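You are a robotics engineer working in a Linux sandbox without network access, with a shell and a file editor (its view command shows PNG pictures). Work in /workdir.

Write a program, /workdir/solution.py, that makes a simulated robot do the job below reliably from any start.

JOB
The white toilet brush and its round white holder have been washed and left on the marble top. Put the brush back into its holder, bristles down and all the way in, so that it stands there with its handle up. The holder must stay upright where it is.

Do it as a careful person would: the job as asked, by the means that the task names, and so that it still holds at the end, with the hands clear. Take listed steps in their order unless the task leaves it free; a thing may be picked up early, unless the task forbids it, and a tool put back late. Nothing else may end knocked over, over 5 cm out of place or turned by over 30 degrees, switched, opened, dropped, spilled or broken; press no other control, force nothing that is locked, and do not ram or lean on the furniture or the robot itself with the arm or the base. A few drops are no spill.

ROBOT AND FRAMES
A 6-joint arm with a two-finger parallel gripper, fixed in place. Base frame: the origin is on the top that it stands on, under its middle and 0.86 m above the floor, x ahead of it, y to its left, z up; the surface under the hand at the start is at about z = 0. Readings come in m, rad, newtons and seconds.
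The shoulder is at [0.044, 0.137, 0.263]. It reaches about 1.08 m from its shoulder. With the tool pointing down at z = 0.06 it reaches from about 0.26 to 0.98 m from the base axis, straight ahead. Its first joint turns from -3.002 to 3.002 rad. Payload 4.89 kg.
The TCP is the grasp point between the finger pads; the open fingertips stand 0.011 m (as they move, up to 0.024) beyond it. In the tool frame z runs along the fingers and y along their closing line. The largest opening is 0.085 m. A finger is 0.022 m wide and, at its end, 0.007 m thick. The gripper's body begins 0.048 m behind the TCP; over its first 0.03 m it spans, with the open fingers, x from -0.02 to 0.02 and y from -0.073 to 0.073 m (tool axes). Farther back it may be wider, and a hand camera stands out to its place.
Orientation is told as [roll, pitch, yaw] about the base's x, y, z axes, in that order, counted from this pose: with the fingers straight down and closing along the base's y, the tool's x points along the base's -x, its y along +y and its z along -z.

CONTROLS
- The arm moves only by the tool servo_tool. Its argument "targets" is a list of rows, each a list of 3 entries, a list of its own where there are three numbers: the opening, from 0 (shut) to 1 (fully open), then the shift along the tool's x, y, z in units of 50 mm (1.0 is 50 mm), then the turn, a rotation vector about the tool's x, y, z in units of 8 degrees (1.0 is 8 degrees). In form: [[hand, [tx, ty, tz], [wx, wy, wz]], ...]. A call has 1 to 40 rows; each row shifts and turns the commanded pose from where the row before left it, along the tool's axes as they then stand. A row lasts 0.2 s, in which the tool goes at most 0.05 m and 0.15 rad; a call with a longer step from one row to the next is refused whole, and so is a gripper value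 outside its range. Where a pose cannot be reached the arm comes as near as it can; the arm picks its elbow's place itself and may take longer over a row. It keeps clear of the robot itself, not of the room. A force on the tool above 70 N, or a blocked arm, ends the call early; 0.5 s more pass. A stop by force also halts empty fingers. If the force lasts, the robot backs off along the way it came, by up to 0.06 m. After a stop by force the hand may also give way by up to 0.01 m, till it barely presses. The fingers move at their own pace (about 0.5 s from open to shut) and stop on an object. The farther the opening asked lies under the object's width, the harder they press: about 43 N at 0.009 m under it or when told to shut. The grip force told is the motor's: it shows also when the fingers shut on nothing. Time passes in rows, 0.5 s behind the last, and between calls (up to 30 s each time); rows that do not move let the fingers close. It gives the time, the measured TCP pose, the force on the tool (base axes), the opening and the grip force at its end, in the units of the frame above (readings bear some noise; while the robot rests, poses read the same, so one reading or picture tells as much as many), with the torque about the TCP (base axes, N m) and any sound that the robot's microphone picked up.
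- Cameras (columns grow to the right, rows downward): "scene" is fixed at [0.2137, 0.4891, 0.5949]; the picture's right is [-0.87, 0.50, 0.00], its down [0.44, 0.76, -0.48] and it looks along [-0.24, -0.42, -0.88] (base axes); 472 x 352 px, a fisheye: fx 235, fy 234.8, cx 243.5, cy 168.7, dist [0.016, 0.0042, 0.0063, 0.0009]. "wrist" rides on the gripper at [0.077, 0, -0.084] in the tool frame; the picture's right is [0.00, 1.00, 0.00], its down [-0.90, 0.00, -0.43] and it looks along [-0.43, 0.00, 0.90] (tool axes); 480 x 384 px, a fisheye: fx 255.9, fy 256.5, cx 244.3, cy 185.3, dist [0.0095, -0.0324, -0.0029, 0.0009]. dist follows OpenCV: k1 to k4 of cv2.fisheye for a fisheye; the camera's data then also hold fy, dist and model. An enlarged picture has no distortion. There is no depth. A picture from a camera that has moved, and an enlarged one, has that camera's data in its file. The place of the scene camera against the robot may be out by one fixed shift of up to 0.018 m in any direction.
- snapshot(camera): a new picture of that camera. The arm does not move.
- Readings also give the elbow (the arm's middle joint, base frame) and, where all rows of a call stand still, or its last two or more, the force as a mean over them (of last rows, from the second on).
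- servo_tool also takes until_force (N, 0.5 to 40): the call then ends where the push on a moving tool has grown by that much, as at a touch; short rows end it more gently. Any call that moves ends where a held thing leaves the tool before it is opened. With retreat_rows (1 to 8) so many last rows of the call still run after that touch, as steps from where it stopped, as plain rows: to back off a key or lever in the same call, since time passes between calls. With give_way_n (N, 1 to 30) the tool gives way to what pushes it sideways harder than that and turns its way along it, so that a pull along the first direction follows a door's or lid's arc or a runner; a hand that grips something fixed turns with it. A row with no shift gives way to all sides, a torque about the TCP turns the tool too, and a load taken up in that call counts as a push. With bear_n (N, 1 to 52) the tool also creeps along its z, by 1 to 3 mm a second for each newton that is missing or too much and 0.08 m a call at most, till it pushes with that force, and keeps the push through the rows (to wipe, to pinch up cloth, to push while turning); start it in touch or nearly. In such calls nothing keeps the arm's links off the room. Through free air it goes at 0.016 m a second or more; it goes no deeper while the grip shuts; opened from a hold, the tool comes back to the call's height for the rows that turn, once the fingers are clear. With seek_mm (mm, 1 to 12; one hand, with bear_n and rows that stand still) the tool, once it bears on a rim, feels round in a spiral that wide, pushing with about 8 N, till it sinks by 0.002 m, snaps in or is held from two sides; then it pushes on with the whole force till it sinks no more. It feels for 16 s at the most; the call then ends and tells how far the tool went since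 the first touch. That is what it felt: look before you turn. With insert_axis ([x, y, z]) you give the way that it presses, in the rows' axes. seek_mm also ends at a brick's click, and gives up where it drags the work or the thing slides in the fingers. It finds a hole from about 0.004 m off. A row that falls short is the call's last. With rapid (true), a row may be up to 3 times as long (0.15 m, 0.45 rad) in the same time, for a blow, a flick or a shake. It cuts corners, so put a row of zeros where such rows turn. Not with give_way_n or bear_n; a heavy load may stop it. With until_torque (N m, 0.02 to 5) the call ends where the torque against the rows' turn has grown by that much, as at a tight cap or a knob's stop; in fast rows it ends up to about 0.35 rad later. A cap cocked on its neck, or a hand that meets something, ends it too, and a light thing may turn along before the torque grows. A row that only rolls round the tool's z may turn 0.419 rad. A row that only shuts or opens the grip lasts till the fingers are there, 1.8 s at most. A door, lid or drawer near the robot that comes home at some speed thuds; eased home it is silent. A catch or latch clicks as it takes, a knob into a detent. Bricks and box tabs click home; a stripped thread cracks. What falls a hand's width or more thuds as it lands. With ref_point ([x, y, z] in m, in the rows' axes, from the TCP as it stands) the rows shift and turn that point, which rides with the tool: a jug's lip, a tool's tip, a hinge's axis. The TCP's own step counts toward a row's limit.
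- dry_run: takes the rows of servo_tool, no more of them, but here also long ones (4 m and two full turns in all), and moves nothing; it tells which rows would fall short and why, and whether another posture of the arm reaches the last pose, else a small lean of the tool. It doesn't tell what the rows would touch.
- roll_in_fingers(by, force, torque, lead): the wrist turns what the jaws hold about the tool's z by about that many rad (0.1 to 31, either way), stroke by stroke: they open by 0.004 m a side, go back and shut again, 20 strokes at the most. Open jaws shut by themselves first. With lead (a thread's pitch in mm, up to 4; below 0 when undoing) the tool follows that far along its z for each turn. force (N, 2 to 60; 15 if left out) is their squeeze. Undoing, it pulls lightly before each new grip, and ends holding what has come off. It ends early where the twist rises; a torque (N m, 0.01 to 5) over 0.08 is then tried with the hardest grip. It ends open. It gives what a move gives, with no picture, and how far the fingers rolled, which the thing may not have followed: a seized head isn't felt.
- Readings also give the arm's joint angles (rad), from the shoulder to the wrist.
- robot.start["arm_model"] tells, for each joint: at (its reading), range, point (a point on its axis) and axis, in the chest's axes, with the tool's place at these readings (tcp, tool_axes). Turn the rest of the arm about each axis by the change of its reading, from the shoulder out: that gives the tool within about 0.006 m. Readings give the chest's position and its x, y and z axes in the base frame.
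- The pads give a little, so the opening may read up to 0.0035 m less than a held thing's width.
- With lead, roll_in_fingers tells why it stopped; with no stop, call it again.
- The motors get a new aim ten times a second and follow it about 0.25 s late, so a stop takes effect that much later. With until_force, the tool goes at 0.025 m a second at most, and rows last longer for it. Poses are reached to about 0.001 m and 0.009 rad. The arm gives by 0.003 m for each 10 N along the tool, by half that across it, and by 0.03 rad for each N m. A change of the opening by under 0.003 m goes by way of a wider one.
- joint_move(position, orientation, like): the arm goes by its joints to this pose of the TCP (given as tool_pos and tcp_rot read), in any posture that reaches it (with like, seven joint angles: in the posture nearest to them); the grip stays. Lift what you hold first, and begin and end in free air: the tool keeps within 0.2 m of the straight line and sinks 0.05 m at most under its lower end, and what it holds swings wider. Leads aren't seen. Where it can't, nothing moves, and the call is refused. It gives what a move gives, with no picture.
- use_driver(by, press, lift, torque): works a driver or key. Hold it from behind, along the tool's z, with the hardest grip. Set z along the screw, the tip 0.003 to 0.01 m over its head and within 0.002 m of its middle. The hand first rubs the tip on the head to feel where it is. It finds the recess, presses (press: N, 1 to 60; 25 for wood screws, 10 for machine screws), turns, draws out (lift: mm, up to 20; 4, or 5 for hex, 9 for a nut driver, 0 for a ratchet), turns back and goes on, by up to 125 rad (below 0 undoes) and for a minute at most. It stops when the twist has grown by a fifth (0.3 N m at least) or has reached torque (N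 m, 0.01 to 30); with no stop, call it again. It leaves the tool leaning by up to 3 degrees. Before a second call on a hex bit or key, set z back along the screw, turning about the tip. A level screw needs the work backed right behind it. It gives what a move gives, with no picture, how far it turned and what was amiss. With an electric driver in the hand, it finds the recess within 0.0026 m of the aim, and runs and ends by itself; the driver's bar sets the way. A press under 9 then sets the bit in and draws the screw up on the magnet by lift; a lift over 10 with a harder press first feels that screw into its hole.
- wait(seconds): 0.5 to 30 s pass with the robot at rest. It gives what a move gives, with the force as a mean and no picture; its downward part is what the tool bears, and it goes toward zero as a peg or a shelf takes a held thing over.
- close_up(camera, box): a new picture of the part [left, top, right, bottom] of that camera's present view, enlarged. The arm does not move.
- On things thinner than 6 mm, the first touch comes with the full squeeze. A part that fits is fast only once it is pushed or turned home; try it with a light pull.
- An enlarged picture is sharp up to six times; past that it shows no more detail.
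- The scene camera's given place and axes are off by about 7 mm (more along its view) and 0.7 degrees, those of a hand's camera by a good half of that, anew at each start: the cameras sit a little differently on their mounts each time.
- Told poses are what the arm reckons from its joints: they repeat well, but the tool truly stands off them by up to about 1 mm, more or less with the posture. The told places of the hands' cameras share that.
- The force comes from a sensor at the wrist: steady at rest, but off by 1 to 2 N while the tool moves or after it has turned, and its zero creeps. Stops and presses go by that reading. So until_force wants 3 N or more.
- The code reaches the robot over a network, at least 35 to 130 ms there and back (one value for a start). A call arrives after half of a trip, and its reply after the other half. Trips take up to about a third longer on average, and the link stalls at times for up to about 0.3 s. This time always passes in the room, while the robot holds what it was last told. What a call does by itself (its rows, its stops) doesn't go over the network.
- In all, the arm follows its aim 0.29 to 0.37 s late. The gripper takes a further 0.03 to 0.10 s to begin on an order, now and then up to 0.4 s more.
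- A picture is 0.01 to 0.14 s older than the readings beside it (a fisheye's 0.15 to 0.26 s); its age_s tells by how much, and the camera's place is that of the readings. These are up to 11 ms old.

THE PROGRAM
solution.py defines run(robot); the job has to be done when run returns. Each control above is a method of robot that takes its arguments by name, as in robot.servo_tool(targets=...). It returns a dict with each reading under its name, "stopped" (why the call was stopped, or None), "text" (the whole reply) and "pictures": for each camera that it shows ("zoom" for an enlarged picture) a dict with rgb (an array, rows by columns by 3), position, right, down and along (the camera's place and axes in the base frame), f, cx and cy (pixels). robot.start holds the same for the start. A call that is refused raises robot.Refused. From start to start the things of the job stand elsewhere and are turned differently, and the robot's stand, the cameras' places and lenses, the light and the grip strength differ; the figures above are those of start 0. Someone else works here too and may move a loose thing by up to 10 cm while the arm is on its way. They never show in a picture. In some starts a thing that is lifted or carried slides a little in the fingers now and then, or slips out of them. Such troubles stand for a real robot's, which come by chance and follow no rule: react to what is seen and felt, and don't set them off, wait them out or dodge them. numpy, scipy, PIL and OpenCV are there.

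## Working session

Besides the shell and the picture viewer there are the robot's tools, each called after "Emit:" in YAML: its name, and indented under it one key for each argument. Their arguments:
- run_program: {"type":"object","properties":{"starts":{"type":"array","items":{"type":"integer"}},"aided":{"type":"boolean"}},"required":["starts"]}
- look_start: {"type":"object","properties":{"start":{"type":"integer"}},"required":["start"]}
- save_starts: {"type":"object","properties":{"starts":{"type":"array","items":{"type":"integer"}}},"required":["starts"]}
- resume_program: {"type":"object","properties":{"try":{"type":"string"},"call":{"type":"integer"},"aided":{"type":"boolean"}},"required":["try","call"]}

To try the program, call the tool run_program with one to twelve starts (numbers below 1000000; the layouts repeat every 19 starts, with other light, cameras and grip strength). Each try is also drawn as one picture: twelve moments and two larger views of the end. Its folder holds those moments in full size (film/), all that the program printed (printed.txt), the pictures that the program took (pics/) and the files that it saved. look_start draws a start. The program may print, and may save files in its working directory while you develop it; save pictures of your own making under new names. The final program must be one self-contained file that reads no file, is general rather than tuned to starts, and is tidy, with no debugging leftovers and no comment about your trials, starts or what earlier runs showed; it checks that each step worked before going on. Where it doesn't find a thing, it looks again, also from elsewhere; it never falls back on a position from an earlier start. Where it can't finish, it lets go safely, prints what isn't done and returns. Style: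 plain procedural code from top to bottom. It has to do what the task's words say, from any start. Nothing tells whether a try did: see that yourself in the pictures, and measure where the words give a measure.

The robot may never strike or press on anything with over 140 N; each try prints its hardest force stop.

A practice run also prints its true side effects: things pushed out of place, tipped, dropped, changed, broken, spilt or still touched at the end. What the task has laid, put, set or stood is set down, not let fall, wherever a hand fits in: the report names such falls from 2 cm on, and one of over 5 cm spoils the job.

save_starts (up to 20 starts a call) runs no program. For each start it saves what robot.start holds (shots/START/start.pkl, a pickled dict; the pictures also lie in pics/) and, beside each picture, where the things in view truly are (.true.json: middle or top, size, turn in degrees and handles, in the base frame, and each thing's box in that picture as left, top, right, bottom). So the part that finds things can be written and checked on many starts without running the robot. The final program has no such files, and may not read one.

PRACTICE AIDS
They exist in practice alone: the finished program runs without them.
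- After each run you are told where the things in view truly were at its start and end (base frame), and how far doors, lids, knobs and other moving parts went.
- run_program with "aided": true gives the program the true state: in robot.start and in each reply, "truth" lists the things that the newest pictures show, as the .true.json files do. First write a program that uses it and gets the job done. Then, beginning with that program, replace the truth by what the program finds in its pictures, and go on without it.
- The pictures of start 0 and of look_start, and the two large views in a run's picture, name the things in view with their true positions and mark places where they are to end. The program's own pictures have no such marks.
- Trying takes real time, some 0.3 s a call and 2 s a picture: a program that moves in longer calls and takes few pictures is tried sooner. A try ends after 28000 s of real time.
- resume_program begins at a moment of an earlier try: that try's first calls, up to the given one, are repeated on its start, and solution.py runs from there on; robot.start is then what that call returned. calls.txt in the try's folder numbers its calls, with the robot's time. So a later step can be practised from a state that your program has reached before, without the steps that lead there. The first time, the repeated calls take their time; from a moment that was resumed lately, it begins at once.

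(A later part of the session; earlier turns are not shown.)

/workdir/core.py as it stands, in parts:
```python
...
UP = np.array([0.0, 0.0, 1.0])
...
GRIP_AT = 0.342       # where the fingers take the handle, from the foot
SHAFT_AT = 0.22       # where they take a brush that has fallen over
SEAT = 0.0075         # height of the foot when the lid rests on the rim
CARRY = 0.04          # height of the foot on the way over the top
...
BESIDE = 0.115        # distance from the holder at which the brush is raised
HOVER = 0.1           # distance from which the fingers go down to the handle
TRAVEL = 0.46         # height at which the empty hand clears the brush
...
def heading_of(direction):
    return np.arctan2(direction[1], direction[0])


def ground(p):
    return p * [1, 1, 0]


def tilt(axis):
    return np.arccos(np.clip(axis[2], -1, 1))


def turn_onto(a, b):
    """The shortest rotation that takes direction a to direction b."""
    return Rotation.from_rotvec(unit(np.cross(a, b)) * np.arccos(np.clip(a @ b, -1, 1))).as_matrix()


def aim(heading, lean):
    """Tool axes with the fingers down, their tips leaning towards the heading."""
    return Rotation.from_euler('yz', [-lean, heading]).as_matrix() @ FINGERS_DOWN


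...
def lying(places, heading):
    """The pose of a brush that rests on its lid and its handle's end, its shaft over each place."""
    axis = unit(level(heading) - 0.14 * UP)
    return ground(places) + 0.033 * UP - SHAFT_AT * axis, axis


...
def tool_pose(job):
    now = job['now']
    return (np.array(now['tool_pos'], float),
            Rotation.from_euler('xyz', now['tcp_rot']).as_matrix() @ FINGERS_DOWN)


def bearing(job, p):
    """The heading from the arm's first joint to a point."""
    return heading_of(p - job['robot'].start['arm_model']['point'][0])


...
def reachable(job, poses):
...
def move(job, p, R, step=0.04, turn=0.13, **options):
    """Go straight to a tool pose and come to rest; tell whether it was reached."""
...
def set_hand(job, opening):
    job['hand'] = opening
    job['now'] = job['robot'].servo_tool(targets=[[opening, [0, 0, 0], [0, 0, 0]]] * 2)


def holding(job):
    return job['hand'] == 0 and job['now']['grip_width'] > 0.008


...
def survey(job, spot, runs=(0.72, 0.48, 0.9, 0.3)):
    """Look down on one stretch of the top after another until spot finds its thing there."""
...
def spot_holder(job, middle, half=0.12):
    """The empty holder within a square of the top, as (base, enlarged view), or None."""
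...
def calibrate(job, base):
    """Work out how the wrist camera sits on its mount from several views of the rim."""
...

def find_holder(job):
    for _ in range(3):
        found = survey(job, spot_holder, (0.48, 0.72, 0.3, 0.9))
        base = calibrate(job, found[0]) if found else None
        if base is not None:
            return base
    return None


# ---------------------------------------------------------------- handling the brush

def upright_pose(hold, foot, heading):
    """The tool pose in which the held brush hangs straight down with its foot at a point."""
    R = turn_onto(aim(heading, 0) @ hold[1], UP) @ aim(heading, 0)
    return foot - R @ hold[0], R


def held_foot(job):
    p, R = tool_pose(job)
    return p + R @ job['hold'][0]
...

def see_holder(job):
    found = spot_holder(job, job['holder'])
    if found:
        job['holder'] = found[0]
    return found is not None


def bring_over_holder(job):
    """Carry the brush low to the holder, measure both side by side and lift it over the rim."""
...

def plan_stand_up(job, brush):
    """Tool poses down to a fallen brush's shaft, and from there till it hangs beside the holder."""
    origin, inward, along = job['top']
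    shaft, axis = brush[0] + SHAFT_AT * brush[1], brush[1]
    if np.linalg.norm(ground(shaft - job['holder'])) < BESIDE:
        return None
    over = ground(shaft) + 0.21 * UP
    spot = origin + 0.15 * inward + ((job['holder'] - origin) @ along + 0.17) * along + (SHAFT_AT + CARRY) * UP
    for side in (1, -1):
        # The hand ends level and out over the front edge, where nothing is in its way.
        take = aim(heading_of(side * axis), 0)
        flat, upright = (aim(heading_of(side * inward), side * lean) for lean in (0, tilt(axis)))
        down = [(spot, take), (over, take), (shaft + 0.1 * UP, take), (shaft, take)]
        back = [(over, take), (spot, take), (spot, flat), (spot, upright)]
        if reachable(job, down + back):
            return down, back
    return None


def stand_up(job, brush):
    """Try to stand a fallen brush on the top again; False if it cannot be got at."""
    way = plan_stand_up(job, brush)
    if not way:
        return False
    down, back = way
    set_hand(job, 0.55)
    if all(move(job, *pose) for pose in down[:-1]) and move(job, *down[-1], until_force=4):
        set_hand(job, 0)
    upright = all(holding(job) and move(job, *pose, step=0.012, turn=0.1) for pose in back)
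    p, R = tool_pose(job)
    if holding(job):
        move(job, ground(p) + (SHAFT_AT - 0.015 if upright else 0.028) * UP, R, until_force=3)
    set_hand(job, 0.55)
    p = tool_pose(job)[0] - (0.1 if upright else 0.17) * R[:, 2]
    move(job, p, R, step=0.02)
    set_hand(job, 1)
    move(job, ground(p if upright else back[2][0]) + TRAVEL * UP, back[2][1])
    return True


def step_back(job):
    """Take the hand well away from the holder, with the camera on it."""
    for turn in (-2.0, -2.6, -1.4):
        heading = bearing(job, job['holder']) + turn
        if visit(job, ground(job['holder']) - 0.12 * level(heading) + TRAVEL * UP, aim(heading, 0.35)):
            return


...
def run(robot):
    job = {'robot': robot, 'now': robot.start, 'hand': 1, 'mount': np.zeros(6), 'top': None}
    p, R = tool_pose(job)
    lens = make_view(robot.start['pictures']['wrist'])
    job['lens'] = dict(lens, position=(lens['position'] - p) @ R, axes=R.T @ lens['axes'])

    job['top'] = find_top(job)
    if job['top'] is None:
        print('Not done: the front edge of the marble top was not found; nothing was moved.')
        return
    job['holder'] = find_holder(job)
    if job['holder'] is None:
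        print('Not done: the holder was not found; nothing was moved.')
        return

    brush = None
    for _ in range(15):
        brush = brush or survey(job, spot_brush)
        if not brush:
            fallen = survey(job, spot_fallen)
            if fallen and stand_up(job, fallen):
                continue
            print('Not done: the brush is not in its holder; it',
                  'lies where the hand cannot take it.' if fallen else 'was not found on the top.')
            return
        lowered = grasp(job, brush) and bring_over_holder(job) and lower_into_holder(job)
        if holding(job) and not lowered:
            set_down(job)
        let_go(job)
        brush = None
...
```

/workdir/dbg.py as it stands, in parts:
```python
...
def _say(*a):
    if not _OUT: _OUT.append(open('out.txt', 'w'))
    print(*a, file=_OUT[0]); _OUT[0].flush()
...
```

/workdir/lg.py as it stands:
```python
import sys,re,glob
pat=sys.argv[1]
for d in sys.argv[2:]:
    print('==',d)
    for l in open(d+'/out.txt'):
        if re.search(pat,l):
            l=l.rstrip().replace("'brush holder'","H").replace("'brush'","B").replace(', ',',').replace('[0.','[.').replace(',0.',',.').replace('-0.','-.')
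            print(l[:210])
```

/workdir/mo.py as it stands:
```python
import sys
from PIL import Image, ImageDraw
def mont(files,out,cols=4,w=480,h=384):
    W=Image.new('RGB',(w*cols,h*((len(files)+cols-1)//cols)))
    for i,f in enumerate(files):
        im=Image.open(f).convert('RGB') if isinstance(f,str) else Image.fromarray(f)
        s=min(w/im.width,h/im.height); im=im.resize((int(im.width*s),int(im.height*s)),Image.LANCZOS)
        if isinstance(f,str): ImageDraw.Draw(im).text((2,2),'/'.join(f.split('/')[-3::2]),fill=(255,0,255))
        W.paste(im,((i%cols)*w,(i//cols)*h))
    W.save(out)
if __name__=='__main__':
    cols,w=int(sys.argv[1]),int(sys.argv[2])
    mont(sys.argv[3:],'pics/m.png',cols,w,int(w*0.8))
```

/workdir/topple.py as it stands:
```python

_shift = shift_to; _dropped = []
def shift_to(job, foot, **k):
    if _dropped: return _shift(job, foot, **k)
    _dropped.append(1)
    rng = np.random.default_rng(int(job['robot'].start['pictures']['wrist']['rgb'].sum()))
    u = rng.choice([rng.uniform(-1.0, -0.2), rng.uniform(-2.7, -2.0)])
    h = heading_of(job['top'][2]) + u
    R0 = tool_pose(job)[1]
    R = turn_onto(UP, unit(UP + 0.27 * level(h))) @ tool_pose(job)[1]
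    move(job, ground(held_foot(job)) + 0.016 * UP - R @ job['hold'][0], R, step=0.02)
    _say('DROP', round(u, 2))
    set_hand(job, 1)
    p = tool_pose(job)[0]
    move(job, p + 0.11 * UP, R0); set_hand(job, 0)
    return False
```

Emit:
run_program:
  starts: [1,3,18,5,7,9]
  aided: true

```text
start 1: the program ran to its end; ended at 260 s after 280 calls; force stops 0; side effects: none; picture: runs/023_start1/film.png
truly, at the start (base frame, m): toilet brush middle [0.053, 0.59, 0.19], turned -176.0 degrees; toilet brush top [0.022, 0.433, 0.006], turned 167.0 degrees; bathroom spray trigger middle [0.488, 0.444, 0.225], turned to -0.0 degrees (shut 0.0, open 20.0); glass spray trigger middle [0.479, 0.59, 0.225], turned to -0.0 degrees (shut 0.0, open 20.0); toilet brush holder middle [0.022, 0.433, 0.068], turned 167.0 degrees; toothbrush middle [0.395, 0.49, 0.008], turned -87.0 degrees; sponge middle [0.22, 0.28, 0.016]; glass spray middle [0.5, 0.56, 0.135], turned -55.0 degrees; bathroom spray middle [0.5, 0.41, 0.135], turned -70.0 degrees; bud vase middle [0.38, 0.3, 0.075], turned -90.0 degrees; squeegee middle [0.27, 0.7, 0.012], turned -90.0 degrees
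truly, at the end (base frame, m): toilet brush middle [0.022, 0.433, 0.198], turned -100.0 degrees; toilet brush top [0.022, 0.433, 0.006], turned 167.0 degrees; toilet brush holder middle [0.022, 0.433, 0.068], turned 167.0 degrees
truly, parts that move: bathroom spray trigger turns from 0 (shut) to 20 (open) degrees: -0 at the start, -0 to -0 on the way, -0 at the end; glass spray trigger turns from 0 (shut) to 20 (open) degrees: -0 at the start, -0 to -0 on the way, -0 at the end; soap dispenser pump slides from 0 (shut) to 13 (open) mm: -0 at the start, -0 to -0 on the way, -0 at the end
Done: the brush stands in its holder.

start 3: the program ran to its end; ended at 125 s after 154 calls; force stops 0; side effects: none; picture: runs/023_start3/film.png
truly, at the start (base frame, m): toilet brush middle [0.032, 0.804, 0.19], turned 44.0 degrees; toilet brush top [-0.001, 0.484, 0.006], turned -74.0 degrees; bathroom spray trigger middle [0.488, 0.444, 0.225], turned to -0.0 degrees (shut 0.0, open 20.0); glass spray trigger middle [0.479, 0.59, 0.225], turned to -0.0 degrees (shut 0.0, open 20.0); bathroom spray middle [0.5, 0.41, 0.135], turned -70.0 degrees; bud vase middle [0.38, 0.3, 0.075], turned -90.0 degrees; toothbrush middle [0.395, 0.49, 0.008], turned -87.0 degrees; sponge middle [0.22, 0.28, 0.016]; glass spray middle [0.5, 0.56, 0.135], turned -55.0 degrees; toilet brush holder middle [-0.001, 0.484, 0.068], turned -74.0 degrees; lid middle [0.51, 0.19, 0.202], turned -90.0 degrees; squeegee middle [0.27, 0.7, 0.012], turned -90.0 degrees; plastic cup middle [0.24, 0.15, 0.05], turned -90.0 degrees; soap dispenser pump middle [0.4, 0.08, 0.158], slid to -0.0 (shut 0.0, open 0.013); mouthwash bottle middle [0.51, 0.19, 0.107], turned -90.0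 degrees; measuring jug middle [0.48, 0.73, 0.073], turned -30.0 degrees
truly, at the end (base frame, m): toilet brush middle [0.113, 0.88, 0.038], turned -38.0 degrees
truly, parts that move: bathroom spray trigger turns from 0 (shut) to 20 (open) degrees: -0 at the start, -0 to -0 on the way, -0 at the end; glass spray trigger turns from 0 (shut) to 20 (open) degrees: -0 at the start, -0 to -0 on the way, -0 at the end; soap dispenser pump slides from 0 (shut) to 13 (open) mm: -0 at the start, -0 to -0 on the way, -0 at the end
Not done: the brush is not in its holder; it lies where the hand cannot take it.

start 18: the program ran to its end; ended at 133 s after 154 calls; force stops 0; side effects: none; picture: runs/023_start18/film.png
truly, at the start (base frame, m): toilet brush middle [0.64, 0.614, 0.19], turned -64.0 degrees; toilet brush holder middle [0.301, 0.374, 0.068], turned -160.0 degrees
truly, at the end (base frame, m): toilet brush middle [0.686, 0.53, 0.038], turned -28.0 degrees
Not done: the brush is not in its holder; it lies where the hand cannot take it.

start 5: the program ran to its end; ended at 169 s after 202 calls; force stops 0; side effects: none; picture: runs/023_start5/film.png
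truly, at the start (base frame, m): toilet brush middle [0.062, 0.783, 0.19], turned 112.0 degrees; toilet brush top [0.019, 0.537, 0.006], turned 150.0 degrees; toilet brush holder middle [0.019, 0.537, 0.068], turned 150.0 degrees
truly, at the end (base frame, m): toilet brush middle [0.162, 0.925, 0.038], turned 162.0 degrees
truly, parts that move: glass spray trigger turns from 0 (shut) to 20 (open) degrees: -0 at the start, -0 to -0 on the way, -0 at the end
Not done: the brush is not in its holder; it lies where the hand cannot take it.

start 7: the program ran to its end; ended at 219 s after 318 calls; force stops 0; side effects: none; picture: runs/023_start7/film.png
truly, at the start (base frame, m): toilet brush middle [0.523, 0.453, 0.19], turned 153.0 degrees; toilet brush top [0.361, 0.388, 0.006], turned -25.0 degrees; toilet brush holder middle [0.361, 0.388, 0.068], turned -25.0 degrees; squeegee middle [0.721, 0.339, 0.012], turned -135.0 degrees; sponge middle [0.389, 0.078, 0.016]
truly, at the end (base frame, m): toilet brush middle [0.931, 0.715, 0.038], turned -167.0 degrees; toilet brush top [0.361, 0.388, 0.006], turned -25.0 degrees; toilet brush holder middle [0.361, 0.388, 0.068], turned -25.0 degrees
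Not done: the brush is not in its holder; it was not found on the top.

start 9: the program ran to its end; ended at 154 s after 140 calls; force stops 0; side effects: none; picture: runs/023_start9/film.png
truly, at the start (base frame, m): toilet brush middle [0.754, 0.022, 0.19], turned 105.0 degrees; toilet brush top [0.385, 0.026, 0.006], turned 67.0 degrees; toilet brush holder middle [0.385, 0.026, 0.068], turned 67.0 degrees
truly, at the end (base frame, m): toilet brush middle [0.384, 0.026, 0.198], turned 109.0 degrees; toilet brush top [0.384, 0.026, 0.006], turned 66.0 degrees; toilet brush holder middle [0.384, 0.026, 0.068], turned 66.0 degrees
truly, parts that move: bathroom spray trigger turns from 0 (shut) to 20 (open) degrees: -0 at the start, -0 to -0 on the way, -0 at the end; soap dispenser pump slides from 0 (shut) to 13 (open) mm: -0 at the start, -0 to -0 on the way, -0 at the end
Done: the brush stands in its holder.
```

```bash
cd /workdir && python sm.py runs/023_* | cut -c1-250; for s in 1 3 18 5 9; do python lg.py 'DROP|spot_fallen|stand_up|DRY|block|left' runs/023_start$s | sed -n '/DROP/,$p' | head -8| sed 's/foot.*{B/{B/;s/,H:.*//' | cut -c1-170; echo; done
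```

```text
start1 GT DROP -2.64 | fit_brush-x27 spot_fallen- fit_brush-x4 spot_fallen- fit_brush-x4 spot_fallen- fit_brush- STANDT GT T14 T9 |
start18 GT slide5@36 DROP -0.76 | fit_brush-x25 STANDF
start3 GT DROP -0.24 | fit_brush-x25 STANDF
start5 GT slide41@-1 down | GT DROP -0.57 | fit_brush-x27 spot_fallen- fit_brush-x4 spot_fallen- STANDF
start7 GT DROP -0.68 | fit_brush-x26 spot_fallen- fit_brush-x4 spot_fallen- fit_brush-x4 spot_fallen- fit_brush-x4 spot_fallen- fit_brush-x4 spot_fallen- fit_brush-x4 spot_fallen- fit_brush-x4 spot_fallen- fit_brush-x4 spot_fallen- fit_brush-x4 spot_
start9 GT DROP -2.59 | fit_brush-x2 GT T12x5 T7 |
DROP -2.64
117.2 spot_fallen None {B: ([.252,.334,.037],98)
127.6 spot_fallen None {B: ([.252,.334,.037],98)
136.4 spot_fallen None {B: ([.252,.334,.037],98)
145.6 spot_fallen ([.1107,.4609,.0709] [.7326,-.6583,-.1731]) {B: ([.252,.334,.037],98)
      DRY 17 would fall short: row 17 (row 17: joint 5,6 at its end (1 is at the shoulder); short by 0.0 m and 0.192 rad; no clear posture reaches the last pose from here
199.6 stand_up True {B: ([.252,.334,.037],98)
      DRY 5 would fall short: row 3,4,5 (row 3: joint 6 at its end (1 is at the shoulder); short by 0.026 m and 0.489 rad; another posture of the arm reaches the last pos

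DROP -.24
117.9 spot_fallen ([.0408,.7046,.0656] [.3689,.9206,-.1283]) {B: ([.113,.88,.038],97)
      DRY 15 would fall short: row 15 (row 15: joint 5,6 at its end (1 is at the shoulder); short by 0.0 m and 0.14 rad; another posture of the arm reaches the last pose)
      DRY 16 would fall short: row 3,4,5,6,7,8,9,10,11,12,13,14,15,16 (row 3: joint 6 at its end (1 is at the shoulder); short by 0.034 m and 0.314 rad; another
117.9 stand_up False {B: ([.113,.88,.038],97)

DROP -.76
127.3 spot_fallen ([.5061,.4789,.0603] [.9552,.2668,-.1284]) {B: ([.686,.53,.038],97)
      DRY 15 would fall short: row 15 (row 15: joint 5,6 at its end (1 is at the shoulder); short by 0.0 m and 0.14 rad; no clear posture reaches the last pose from here;
      DRY 16 would fall short: row 3,4,5,6,7,8,9,10,11,12,13,14,15,16 (row 3: joint 6 at its end (1 is at the shoulder); short by 0.041 m and 0.401 rad; no clea
127.3 stand_up False {B: ([.686,.53,.038],97)

DROP -.57
144.0 spot_fallen None {B: ([.162,.925,.038],97)
153.9 spot_fallen None {B: ([.162,.925,.038],97)
164.4 spot_fallen ([.0823,.7521,.0731] [.4111,.8962,-.167]) {B: ([.162,.925,.038],97)
      DRY 15 would fall short: row 4,5,6,7,8,9,15 (row 4: joint 3 at its end (1 is at the shoulder); short by 0.06 m and 0.0 rad; no clear posture reaches the last pos
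      DRY 16 would fall short: row 3,4,5,6,7,8,9,10,11,12,13,14,15,16 (row 3: joint 6 at its end (1 is at the shoulder); short by 0.037 m and 0.367 rad; no clea
164.4 stand_up False {B: ([.162,.925,.038],97)

DROP -2.59
```

View /workdir/runs/023_start1/film.png

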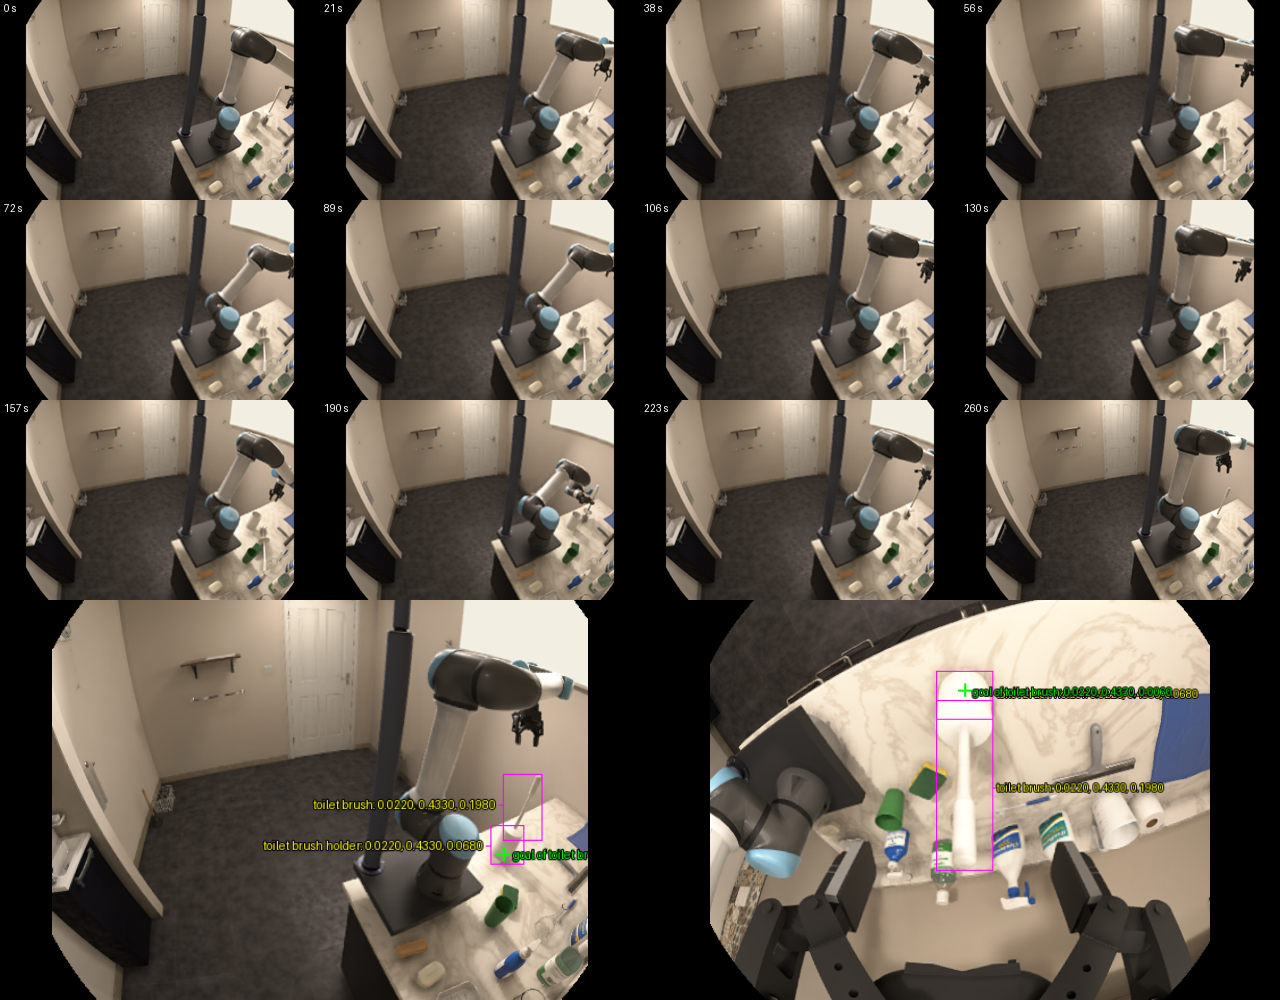

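```bash
cd /workdir && python - <<'E'
s=open('core.py').read()
a=s.index("def plan_stand_up"); b=s.index("def step_back")
s=s[:a]+'''def plan_stand_up(job, brush):
    """Tool poses down to a fallen brush's shaft, and from there till it hangs beside the holder."""
    origin, inward, along = job['top']
    shaft, axis = brush[0] + SHAFT_AT * brush[1], brush[1]
    if np.linalg.norm(ground(shaft - job['holder'])) < BESIDE:
        return None
    over = ground(shaft) + 0.2 * UP
    spot = origin + 0.15 * inward + ((job['holder'] - origin) @ along + 0.16) * along + (SHAFT_AT + CARRY) * UP
    # The hand turns by way of the middle of its range, and ends out over the front edge.
    midway = aim(heading_of(along), 0)
    flat, upright = (aim(heading_of(-inward), lean) for lean in (0, -tilt(axis)))
    for skew in (0.0, -0.12, 0.12):
        take = aim(heading_of(-axis) + skew, 0)
        down = [(spot, midway), (spot, take), (over, take), (shaft + 0.1 * UP, take), (shaft, take)]
        back = [(over, take), (spot, take), (spot, midway), (spot, flat), (spot, upright)]
        if reachable(job, down + back):
            return down, back
    return None


def stand_up(job, brush):
    """Try to stand a fallen brush on the top again; False if it cannot be got at."""
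    way = plan_stand_up(job, brush)
    if not way:
        return False
    down, back = way
    set_hand(job, 0.55)
    if all(move(job, *pose) for pose in down[:-1]) and move(job, *down[-1], until_force=4):
        set_hand(job, 0)
    upright = all(holding(job) and move(job, *pose, step=0.012, turn=0.1) for pose in back)
    p, R = tool_pose(job)
    if holding(job):
        move(job, ground(p) + (SHAFT_AT - 0.015 if upright else 0.028) * UP, R, until_force=3)
    set_hand(job, 0.55)
    p = tool_pose(job)[0] - HOVER * R[:, 2]
    move(job, p, R, step=0.02)
    spot, midway = down[0]
    move(job, ground(p if upright else spot) + TRAVEL * UP, turn_onto(R[:, 2], -UP) @ R)
    set_hand(job, 1)
    move(job, ground(spot) + TRAVEL * UP, midway)
    return True


'''+s[b:]
open('core.py','w').write(s)
E
cat core.py dbg.py topple.py > solution.py; python -c "import solution"
```

```text
(no output)
```

Emit:
run_program:
  starts: [3,18,12,13,16,6]
  aided: true

```text
start 3: the program ran to its end; ended at 140 s after 181 calls; force stops 0; side effects: none; picture: runs/024_start3/film.png
truly, at the start (base frame, m): toilet brush middle [0.032, 0.804, 0.19], turned 44.0 degrees; toilet brush top [-0.001, 0.484, 0.006], turned -74.0 degrees; bathroom spray trigger middle [0.488, 0.444, 0.225], turned to -0.0 degrees (shut 0.0, open 20.0); glass spray trigger middle [0.479, 0.59, 0.225], turned to -0.0 degrees (shut 0.0, open 20.0); bathroom spray middle [0.5, 0.41, 0.135], turned -70.0 degrees; bud vase middle [0.38, 0.3, 0.075], turned -90.0 degrees; toothbrush middle [0.395, 0.49, 0.008], turned -87.0 degrees; sponge middle [0.22, 0.28, 0.016]; glass spray middle [0.5, 0.56, 0.135], turned -55.0 degrees; toilet brush holder middle [-0.001, 0.484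, 0.068], turned -74.0 degrees; lid middle [0.51, 0.19, 0.202], turned -90.0 degrees; squeegee middle [0.27, 0.7, 0.012], turned -90.0 degrees; plastic cup middle [0.24, 0.15, 0.05], turned -90.0 degrees; soap dispenser pump middle [0.4, 0.08, 0.158], slid to -0.0 (shut 0.0, open 0.013); mouthwash bottle middle [0.51, 0.19, 0.107], turned -90.0 degrees; measuring jug middle [0.48, 0.73, 0.073], turned -30.0 degrees
truly, at the end (base frame, m): toilet brush middle [0.124, 0.881, 0.038], turned -41.0 degrees
truly, parts that move: bathroom spray trigger turns from 0 (shut) to 20 (open) degrees: -0 at the start, -0 to -0 on the way, -0 at the end; glass spray trigger turns from 0 (shut) to 20 (open) degrees: -0 at the start, -0 to -0 on the way, -0 at the end; soap dispenser pump slides from 0 (shut) to 13 (open) mm: -0 at the start, -0 to -0 on the way, -0 at the end
Not done: the brush is not in its holder; it lies where the hand cannot take it.

start 18: the program ran to its end; ended at 249 s after 221 calls; force stops 0; side effects: none; picture: runs/024_start18/film.png
truly, at the start (base frame, m): toilet brush middle [0.64, 0.614, 0.19], turned -64.0 degrees; toilet brush holder middle [0.301, 0.374, 0.068], turned -160.0 degrees
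truly, at the end (base frame, m): toilet brush middle [0.301, 0.374, 0.198], turned 165.0 degrees; toilet brush holder middle [0.301, 0.374, 0.068], turned -160.0 degrees
truly, parts that move: glass spray trigger turns from 0 (shut) to 20 (open) degrees: -0 at the start, -0 to -0 on the way, -0 at the end; top left drawer slides from 0 (shut) to 420 (open) mm: -0 at the start, -0 to -0 on the way, -0 at the end
Done: the brush stands in its holder.

start 12: the program ran to its end; ended at 188 s after 227 calls; force stops 0; side effects: none; picture: runs/024_start12/film.png
truly, at the start (base frame, m): toilet brush middle [0.05, 0.839, 0.19], turned -160.0 degrees; toilet brush top [0.135, 0.458, 0.006], turned 15.0 degrees; toilet brush holder middle [0.135, 0.458, 0.068], turned 15.0 degrees; body butter jar middle [0.47, 0.42, 0.625], turned -90.0 degrees; sponge middle [0.22, 0.33, 0.016]
truly, at the end (base frame, m): toilet brush middle [0.169, 0.866, 0.038], turned -173.0 degrees; toilet brush top [0.135, 0.458, 0.006], turned 15.0 degrees
truly, parts that move: glass spray trigger turns from 0 (shut) to 20 (open) degrees: -0 at the start, -0 to -0 on the way, -0 at the end; bathroom spray trigger turns from 0 (shut) to 20 (open) degrees: -0 at the start, -0 to -0 on the way, -0 at the end
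Not done: the brush is not in its holder; it lies where the hand cannot take it.

start 13: the program ran to its end; ended at 275 s after 250 calls; force stops 0; side effects: none; picture: runs/024_start13/film.png
truly, at the start (base frame, m): toilet brush middle [0.544, 0.48, 0.19], turned -175.0 degrees; toilet brush top [0.284, 0.339, 0.006], turned -100.0 degrees; toilet brush holder middle [0.284, 0.339, 0.068], turned -100.0 degrees
truly, at the end (base frame, m): toilet brush middle [0.284, 0.34, 0.198], turned 162.0 degrees; toilet brush top [0.284, 0.34, 0.006], turned -100.0 degrees; toilet brush holder middle [0.284, 0.34, 0.068], turned -100.0 degrees
truly, parts that move: top left drawer slides from 0 (shut) to 420 (open) mm: -0 at the start, -0 to -0 on the way, -0 at the end
Done: the brush stands in its holder.

start 16: the program ran to its end; ended at 245 s after 242 calls; force stops 0; side effects: none; picture: runs/024_start16/film.png
truly, at the start (base frame, m): toilet brush middle [0.022, 0.628, 0.19], turned -21.0 degrees; toilet brush holder middle [-0.009, 0.347, 0.068], turned -12.0 degrees
truly, at the end (base frame, m): toilet brush middle [-0.009, 0.347, 0.198], turned -1.0 degrees; toilet brush holder middle [-0.009, 0.347, 0.068], turned -12.0 degrees
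Done: the brush stands in its holder.

start 6: the program ran to its end; ended at 1144 s after 1234 calls; force stops 0; side effects: none; picture: runs/024_start6/film.png
truly, at the start (base frame, m): toilet brush middle [0.046, 0.771, 0.19], turned -108.0 degrees; toilet brush holder middle [0.055, 0.37, 0.068], turned 74.0 degrees
truly, at the end (base frame, m): toilet brush middle [0.055, 0.37, 0.198], turned 41.0 degrees; toilet brush holder middle [0.055, 0.37, 0.068], turned 74.0 degrees
truly, parts that move: top left drawer slides from 0 (shut) to 420 (open) mm: -0 at the start, -0 to -0 on the way, -0 at the end
Done: the brush stands in its holder.
```

```bash
cd /workdir && python sm.py runs/024_* | sed 's/fit_brush-x[0-9]* //g;s/spot_fallen- //g' | cut -c1-350; for s in 3 12 6; do python lg.py 'DROP|spot_fallen \(|DRY|STOP' runs/024_start$s | sed -n '/DROP/,$p' | head -22| sed 's/foot.*{B/{B/;s/,H:.*//' | cut -c1-170; echo; done
```

```text
start12 GT slide40@-0 down | GT slide43@-3 down | GT DROP -0.35 | STANDF
start13 GT DROP -0.79 | STANDT GT T13x2 T14x2 T13x4 |
start16 GT slide27@10 down | GT DROP -2.22 | fit_brush- GT slide35@3 down | GT T13x8 | GT slide19@12 T11 T7 |
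start18 GT DROP -0.76 | STANDT GT T12 T7 |
start3 GT DROP -0.24 | STANDF
start6 GT DROP -0.52 | STANDT STANDT STANDT STANDT STANDT STANDT STANDT STANDT STANDT STANDT STANDT GT T9 |
DROP -.24
135.4 spot_fallen ([.0523,.7062,.0642] [.3707,.9194,-.1314]) {B: ([.124,.881,.038],97)
      DRY 25 would fall short: row 9,13 (row 9: joint 3 at its end (1 is at the shoulder); short by 0.004 m and 0.0 rad; another posture of the arm reaches the last pose)
      DRY 25 would fall short: row 13 (row 13: joint 3 at its end (1 is at the shoulder); short by 0.009 m and 0.0 rad; another posture of the arm reaches the last pose)
      DRY 27 would fall short: row 10,11,12,13,14,15 (row 10: joint 6 at its end (1 is at the shoulder); short by 0.098 m and 0.017 rad; another posture of the arm reac

DROP -.35
183.4 spot_fallen ([.1331,.6785,.0638] [.1801,.9748,-.1315]) {B: ([.169,.866,.038],97)
      DRY 29 would fall short: row 8,9,10,11,12,13,14,15,16,17,18 (row 8: joint 6 at its end (1 is at the shoulder); short by 0.002 m and 0.07 rad; another posture
      DRY 29 would fall short: row 11,12,13,14,15,16 (row 11: joint 6 at its end (1 is at the shoulder); short by 0.106 m and 0.017 rad; another posture of the arm reac
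      DRY 29 would fall short: row 8,9,10,11,12,13,14,15,16,17,18,19 (row 8: joint 6 at its end (1 is at the shoulder); short by 0.001 m and 0.175 rad; another po

DROP -.52
123.6 spot_fallen ([.0724,.5992,.0674] [.3251,.937,-.1283]) {B: ([.135,.777,.038],97)
212.5 spot_fallen ([.0727,.5993,.0658] [.3248,.9368,-.1299]) {B: ([.135,.777,.038],97)
303.0 spot_fallen ([.0722,.5993,.0672] [.3251,.9365,-.1312]) {B: ([.135,.777,.038],97)
393.4 spot_fallen ([.0721,.5991,.0678] [.3247,.9371,-.1284]) {B: ([.135,.777,.038],97)
485.2 spot_fallen ([.0731,.5994,.0646] [.3252,.937,-.1278]) {B: ([.135,.777,.038],97)
573.6 spot_fallen ([.0723,.5994,.067] [.3248,.9369,-.1293]) {B: ([.135,.777,.038],97)
660.0 spot_fallen ([.0729,.5992,.0659] [.3251,.9368,-.1297]) {B: ([.135,.777,.038],97)
747.0 spot_fallen ([.0724,.5992,.0672] [.3249,.937,-.1283]) {B: ([.135,.777,.038],97)
837.8 spot_fallen ([.0724,.5992,.0675] [.3246,.9369,-.1296]) {B: ([.135,.777,.038],97)
931.3 spot_fallen ([.0728,.599,.0657] [.3246,.9371,-.1283]) {B: ([.135,.777,.038],97)
1019.4 spot_fallen ([.0682,.5989,.0782] [.3404,.923,-.1795]) {B: ([.135,.777,.038],97)
      STOP 1073.2 stopped in row 2: the force on the tool changed by as much as was asked; the commanded pos [.2,.7,.8] 0.0152
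      DRY 8 would fall short: row 6,7,8 (row 6: the arm would meet the robot's body; short by 0.028 m and 0.0 rad; no clear posture reaches the last pose from here; it do
      DRY 12 would fall short: row 10,11,12 (row 10: the arm would meet the robot's body; short by 0.028 m and 0.0 rad; no clear posture reaches the last pose from here; 
      DRY 8 would fall short: row 6,7,8 (row 6: the arm would meet the robot's body; short by 0.023 m and 0.0 rad; no clear posture reaches the last pose from here; it do
      DRY 13 would fall short: row 11,12,13 (row 11: the arm would meet the robot's body; short by 0.024 m and 0.0 rad; no clear posture reaches the last pose from here; 
      DRY 8 would fall short: row 6,7,8 (row 6: the arm would meet the robot's body; short by 0.018 m and 0.0 rad; no clear posture reaches the last pose from here; it do
      DRY 12 would fall short: row 10,11,12 (row 10: the arm would meet the robot's body; short by 0.018 m and 0.0 rad; no clear posture reaches the last pose from here; 
      DRY 8 would fall short: row 7,8 (row 7: the arm would meet the robot's body; short by 0.079 m and 0.0 rad; no clear posture reaches the last pose from here; it does
      DRY 13 would fall short: row 12,13 (row 12: the arm would meet the robot's body; short by 0.079 m and 0.0 rad; no clear posture reaches the last pose from here; it 
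      DRY 8 would fall short: row 7,8 (row 7: the arm would meet the robot's body; short by 0.077 m and 0.0 rad; another posture of the arm reaches the last pose)
```

```bash
cd /workdir && python - <<'E'
import glob,re,ast,numpy as np
n=0
for f in sorted(glob.glob('runs/*/out.txt')):
    B=[];H=[];g=False
    for l in open(f):
        m=re.search(r"'brush': \((\[[^\]]*\])",l); h=re.search(r"'brush holder': \((\[[^\]]*\])",l)
        if m and not g: B.append(ast.literal_eval(m.group(1)))
        if h: H.append(ast.literal_eval(h.group(1)))
        if 'grasp' in l: g=True
    if B and H:
        n+=1; a,b=np.ptp(B,axis=0).max(),np.ptp(H,axis=0).max()
        if max(a,b)>0.004: print(f,a,b)
print(n)
s=open('core.py').read()
def rep(a,b):
    global s
    assert s.count(a)==1,(a,s.count(a)); s=s.replace(a,b)
a=s.index("    over = ground(shaft) + 0.2 * UP"); b=s.index("def stand_up")
s=s[:a]+'''    spot = origin + 0.15 * inward + ((job['holder'] - origin) @ along + 0.16) * along + (SHAFT_AT + CARRY) * UP
    # The last joint turns by way of the middle of its range and keeps off its ends.
    here, there = bearing(job, spot) - 0.17, bearing(job, shaft) - 0.17
    turn = np.clip((heading_of(axis) - there) % (2 * np.pi) - np.pi, -2.9, 2.9)
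    take = aim(there + turn, 0)
    for lift in (0.2, 0.14):
        path = [(spot, aim(here, 0)), (spot, aim(here + turn, 0)), (ground(shaft) + lift * UP, take)]
        down = path + [(shaft + 0.08 * UP, take), (shaft, take)]
        # The hand ends level and out over the front edge, where nothing is in its way.
        back = path[::-1] + [(spot, aim(heading_of(-inward), lean)) for lean in (0, -tilt(axis))]
        if reachable(job, down + back):
            return down, back
    return None


'''+s[b:]
rep('''def find_holder(job):
    for _ in range(3):
        found = survey(job, spot_holder, (0.48, 0.72, 0.3, 0.9))
        base = calibrate(job, found[0]) if found else None
        if base is not None:
            return base
    return None
''','''def find_holder(job):
    """Search the top for the holder and note its place; tell whether it was found."""
    for _ in range(3):
        found = survey(job, spot_holder, (0.48, 0.72, 0.3, 0.9))
        base = calibrate(job, found[0]) if found else None
        if base is not None:
            job.update(holder=base, holder_seen=True)
            return True
    return False


def see_holder(job):
    """Measure the holder anew from where the hand is; tell whether it is still about there."""
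    found = spot_holder(job, job['holder'])
    job['holder_seen'] = found is not None
    if found:
        job['holder'] = found[0]
    return job['holder_seen']
''')
rep('''def see_holder(job):
    found = spot_holder(job, job['holder'])
    if found:
        job['holder'] = found[0]
    return found is not None


''','')
rep("'top': None}","'top': None, 'holder_seen': False}")
rep('''    job['holder'] = find_holder(job)
    if job['holder'] is None:
        print('Not done: the holder was not found; nothing was moved.')
        return

    brush = None
    for _ in range(15):
''','''
    brush = None
    for _ in range(15):
        if not (job['holder_seen'] or find_holder(job)):
            print('Not done: the brush is not in its holder; the holder was not found.')
            return
''')
open('core.py','w').write(s)
E
cat core.py dbg.py topple.py > solution.py; python -c "import solution"
```

```text
runs/021_start2/out.txt 0.0 0.0050000000000000044
48
```

Emit:
run_program:
  starts: [3,12,6,4]
  aided: true

```text
start 3: the program ran to its end; ended at 231 s after 220 calls; force stops 0; side effects: none; picture: runs/025_start3/film.png
truly, at the start (base frame, m): toilet brush middle [0.032, 0.804, 0.19], turned 44.0 degrees; toilet brush top [-0.001, 0.484, 0.006], turned -74.0 degrees; bathroom spray trigger middle [0.488, 0.444, 0.225], turned to -0.0 degrees (shut 0.0, open 20.0); glass spray trigger middle [0.479, 0.59, 0.225], turned to -0.0 degrees (shut 0.0, open 20.0); bathroom spray middle [0.5, 0.41, 0.135], turned -70.0 degrees; bud vase middle [0.38, 0.3, 0.075], turned -90.0 degrees; toothbrush middle [0.395, 0.49, 0.008], turned -87.0 degrees; sponge middle [0.22, 0.28, 0.016]; glass spray middle [0.5, 0.56, 0.135], turned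 -55.0 degrees; toilet brush holder middle [-0.001, 0.484, 0.068], turned -74.0 degrees; lid middle [0.51, 0.19, 0.202], turned -90.0 degrees; squeegee middle [0.27, 0.7, 0.012], turned -90.0 degrees; plastic cup middle [0.24, 0.15, 0.05], turned -90.0 degrees; soap dispenser pump middle [0.4, 0.08, 0.158], slid to -0.0 (shut 0.0, open 0.013); mouthwash bottle middle [0.51, 0.19, 0.107], turned -90.0 degrees; measuring jug middle [0.48, 0.73, 0.073], turned -30.0 degrees
truly, at the end (base frame, m): toilet brush middle [-0.001, 0.484, 0.198], turned -10.0 degrees; toilet brush holder middle [-0.001, 0.484, 0.068], turned -74.0 degrees
truly, parts that move: bathroom spray trigger turns from 0 (shut) to 20 (open) degrees: -0 at the start, -0 to -0 on the way, -0 at the end; glass spray trigger turns from 0 (shut) to 20 (open) degrees: -0 at the start, -0 to -0 on the way, -0 at the end; soap dispenser pump slides from 0 (shut) to 13 (open) mm: -0 at the start, -0 to -0 on the way, -0 at the end
Done: the brush stands in its holder.

start 12: the program ran to its end; ended at 456 s after 532 calls; force stops 0; side effects: toilet brush brush on the floor; picture: runs/025_start12/film.png
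truly, at the start (base frame, m): toilet brush middle [0.05, 0.839, 0.19], turned -160.0 degrees; toilet brush top [0.135, 0.458, 0.006], turned 15.0 degrees; toilet brush holder middle [0.135, 0.458, 0.068], turned 15.0 degrees; body butter jar middle [0.47, 0.42, 0.625], turned -90.0 degrees; sponge middle [0.22, 0.33, 0.016]
truly, at the end (base frame, m): toilet brush middle [-0.677, 1.215, -0.823], turned -88.0 degrees; toilet brush top [0.135, 0.458, 0.006], turned 15.0 degrees; toilet brush holder middle [0.135, 0.458, 0.068], turned 15.0 degrees
truly, parts that move: glass spray trigger turns from 0 (shut) to 20 (open) degrees: -0 at the start, -0 to -0 on the way, -0 at the end; bathroom spray trigger turns from 0 (shut) to 20 (open) degrees: -0 at the start, -0 to -0 on the way, -0 at the end
Not done: the brush is not in its holder; it was not found on the top.

start 6: the program ran to its end; ended at 1399 s after 1487 calls; force stops 0; side effects: none; picture: runs/025_start6/film.png
truly, at the start (base frame, m): toilet brush middle [0.046, 0.771, 0.19], turned -108.0 degrees; toilet brush holder middle [0.055, 0.37, 0.068], turned 74.0 degrees
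truly, at the end (base frame, m): toilet brush middle [0.253, 0.672, 0.037], turned 128.0 degrees; toilet brush top [0.055, 0.37, 0.006], turned 74.0 degrees; toilet brush holder middle [0.055, 0.37, 0.068], turned 74.0 degrees
truly, parts that move: top left drawer slides from 0 (shut) to 420 (open) mm: -0 at the start, -0 to -0 on the way, -0 at the end
Not done: the brush is not all the way in its holder.

start 4: the program ran to its end; ended at 123 s after 118 calls; force stops 0; side effects: none; picture: runs/025_start4/film.png
truly, at the start (base frame, m): toilet brush middle [0.021, 0.696, 0.19], turned 159.0 degrees; toilet brush top [0.144, 0.518, 0.006], turned -44.0 degrees; toilet brush holder middle [0.144, 0.518, 0.068], turned -44.0 degrees; bathroom spray trigger middle [0.488, 0.544, 0.225], turned to -0.0 degrees (shut 0.0, open 20.0); glass spray trigger middle [0.479, 0.69, 0.225], turned to -0.0 degrees (shut 0.0, open 20.0); toothbrush middle [0.395, 0.59, 0.008], turned -87.0 degrees; sponge middle [0.22, 0.38, 0.016]; glass spray middle [0.5, 0.66, 0.135], turned -55.0 degrees; squeegee middle [0.27, 0.8, 0.012], turned -90.0 degrees; bathroom spray middle [0.5, 0.51, 0.135], turned -70.0 degrees; bud vase middle [0.38, 0.4, 0.075], turned -90.0 degrees; measuring jug middle [0.48, 0.83, 0.073], turned -30.0 degrees; plastic cup middle [0.24, 0.25, 0.05], turned -90.0 degrees; lid middle [0.51, 0.29, 0.202], turned -90.0 degrees
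truly, at the end (base frame, m): toilet brush middle [0.149, 0.512, 0.198], turned 142.0 degrees; toilet brush holder middle [0.149, 0.512, 0.068], turned -46.0 degrees
truly, parts that move: bathroom spray trigger turns from 0 (shut) to 20 (open) degrees: -0 at the start, -0 to -0 on the way, -0 at the end; glass spray trigger turns from 0 (shut) to 20 (open) degrees: -0 at the start, -0 to -0 on the way, -0 at the end
Done: the brush stands in its holder.
```

```bash
cd /workdir && python sm.py runs/025_* | sed 's/fit_brush-x[0-9]* //g;s/spot_fallen- //g' | cut -c1-350; for s in 12 6; do python lg.py 'DROP|spot_fallen \(|DRY|STOP' runs/025_start$s | sed -n '/DROP/,$p' | head -5| sed 's/foot.*{B/{B/;s/,H:.*//' | cut -c1-170; echo; done; python - <<'E'
import re
for s in (12,6):
    t=[float(l.split()[0]) for l in open('runs/025_start%d/out.txt'%s) if 'spot_fallen (' in l]
    if t: print([l.strip().replace(' s servo_tool','') for l in open('runs/025_start%d/calls.txt'%s) if re.match(r'\d+ [\d.]+ s',l) and t[0]-1<float(l.split()[1])<t[0]+50 and 'close' not in l][:16])
E
```

```text
start12 GT slide29@10 down | GT slide42@-1 down | GT slide35@2 down | GT DROP -0.35 | STANDT spot_fallen-
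start3 GT DROP -0.24 | STANDT GT T7 |
start4 GT DROP -2.35 | fit_brush- GT slide6@23 T15x2 T10 |
start6 GT DROP -0.76 | STANDT STANDT STANDT STANDT STANDT STANDT STANDT STANDT STANDT STANDT STANDT STANDT STANDT STANDT
DROP -.35
209.8 spot_fallen ([.1211,.6801,.065] [.249,.9595,-.1318]) {B: ([.171,.865,.038],97)
      STOP 265.8 stopped in row 2: the force on the tool changed by as much as was asked; the commanded pos [.4,.1,1.1] 0.0157

DROP -.76
123.0 spot_fallen ([.1052,.5549,.0683] [.7842,.6042,-.1416]) {B: ([.256,.668,.037],98)
      STOP 146.1 stopped in row 3: the force on the tool changed by as much as was asked; the commanded pos [.5,-.4,1.1] 0.0471
217.1 spot_fallen ([.0997,.562,.0679] [.7965,.5888,-.1375]) {B: ([.253,.672,.037],98)
      STOP 240.9 stopped in row 4: the force on the tool changed by as much as was asked; the commanded pos [.5,-.5,1.7] 0.0471

['248 209.8', '253 215.1 s dry_run', '254 216.4', '255 220.0', '256 225.7', '257 228.4', '258 230.2', '259 234.5', '260 236.0', '261 240.0', '262 246.5', '263 253.4', '264 258.3']
['153 123.0', '158 127.6 s dry_run', '159 128.9', '160 132.4', '161 137.7', '162 140.4', '163 142.2', '164 146.1', '165 147.2 s wait', '166 148.3', '167 150.4', '168 153.7', '169 155.0', '170 159.7', '171 159.8 s dry_run', '172 163.3']
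```

```bash
cd /workdir && awk '$1>=259 && $1<=275' runs/025_start12/calls.txt | tr '\n' ';'; ls runs/025_start12/film; grep -v "_say(" core.py > solution.py; cat >> solution.py <<'E'

def run(robot):
    print(robot.start['text'][:500])
    robot.snapshot(camera='wrist'); robot.snapshot(camera='scene')
E
```

```text
259 234.5 s servo_tool;260 236.0 s servo_tool;261 240.0 s servo_tool;262 246.5 s servo_tool;263 253.4 s servo_tool;264 258.3 s servo_tool;265 263.0 s servo_tool;266 265.8 s servo_tool;267 266.8 s wait;268 268.2 s servo_tool;269 270.3 s servo_tool;270 274.2 s servo_tool;271 275.6 s servo_tool;272 279.5 s servo_tool;273 279.5 s dry_run;274 283.1 s servo_tool;275 283.1 s close_up;00_0s.png
01_25s.png
02_51s.png
03_73s.png
04_97s.png
05_128s.png
06_159s.png
07_196s.png
08_253s.png
09_298s.png
10_370s.png
11_456s.png
```

Emit:
resume_program:
  try: "025_start12"
  call: 267
  aided: true

```text
start 12: the program ran to its end; ended at 267 s after 2 calls; force stops 0; side effects: toilet brush brush is still touched; picture: runs/026_start12/film.png
truly, at the start (base frame, m): toilet brush middle [0.05, 0.839, 0.19], turned -160.0 degrees; toilet brush top [0.135, 0.458, 0.006], turned 15.0 degrees; toilet brush holder middle [0.135, 0.458, 0.068], turned 15.0 degrees; body butter jar middle [0.47, 0.42, 0.625], turned -90.0 degrees; sponge middle [0.22, 0.33, 0.016]
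truly, at the end (base frame, m): toilet brush middle [0.056, 0.616, 0.191], turned 4.0 degrees; toilet brush top [0.135, 0.458, 0.006], turned 15.0 degrees; toilet brush holder middle [0.135, 0.458, 0.068], turned 15.0 degrees; squeegee middle [0.273, 0.75, 0.012], turned -91.0 degrees; sponge middle [0.22, 0.33, 0.016]; toothbrush middle [0.395, 0.54, 0.008], turned -87.0 degrees
clock: 266.8
tool_pos: [0.0298, 0.6159, 0.2156]
tcp_rot: [3.123, 1.438, -0.019]
ft_force: [0.3, 0.5, 0.1]
mean force: [0.56, 0.32, 0.22]
moment: [0.05, -0.06, 0.0]
grip_width: 0.0157
grip_force: 43.6
joint angles: [1.784, 1.073, 0.0, 1.025, -0.033, 2.892, 0.543]
elbow: [-0.026, 0.364, 0.466]
chest position: [0.0, -0.0002, 0.263]
chest axes: [[1.0, 0.0, 0.0], [0.0, 1.0, 0.0], [0.0, 0.0, 1.0]]
```

```bash
cd /workdir && ls runs/026_start12/pics; python mo.py 2 560 $(ls runs/026_start12/pics/*.png | tail -2)
```

```text
301_wrist.json
301_wrist.png
302_scene.json
302_scene.png
```

View /workdir/pics/m.png

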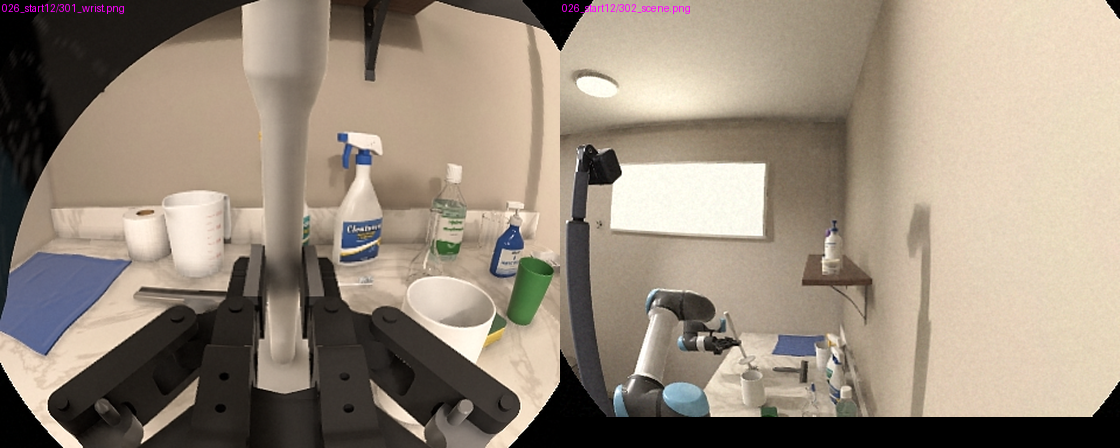

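```bash
cd /workdir && python - <<'E'
s=open('core.py').read()
def rep(a,b):
    global s
    assert s.count(a)==1,(a,s.count(a)); s=s.replace(a,b)
rep("SHAFT_AT = 0.22       # where they take a brush that has fallen over","SHAFT_AT = 0.17       # where they take a brush that has fallen over, near its balance")
rep("0.033 * UP - SHAFT_AT * axis","0.04 * UP - SHAFT_AT * axis")
rep("(SHAFT_AT + CARRY) * UP","(SHAFT_AT + 0.07) * UP")
rep("if upright else 0.028)","if upright else 0.033)")
rep('''    if all(move(job, *pose) for pose in down[:-1]) and move(job, *down[-1], until_force=4):
        set_hand(job, 0)''','''    reached = all(move(job, *pose) for pose in down[:-1]) and move(job, *down[-1], until_force=4)
    if reached:
        set_hand(job, 0)''')
rep('''    move(job, ground(spot) + TRAVEL * UP, midway)
    return True''','''    move(job, ground(spot) + TRAVEL * UP, midway)
    return reached''')
open('core.py','w').write(s)
E
cat >> topple.py <<'E'

_set = set_hand
def set_hand(job, o):
    if o == 0.55 and holding(job):
        job['robot'].snapshot(camera='wrist'); job['robot'].snapshot(camera='scene'); _say('RELEASE', _T, job['now']['tool_pos'])
    _set(job, o)
E
cat core.py dbg.py topple.py > solution.py; python -c "import solution"
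```

```text
(no output)
```

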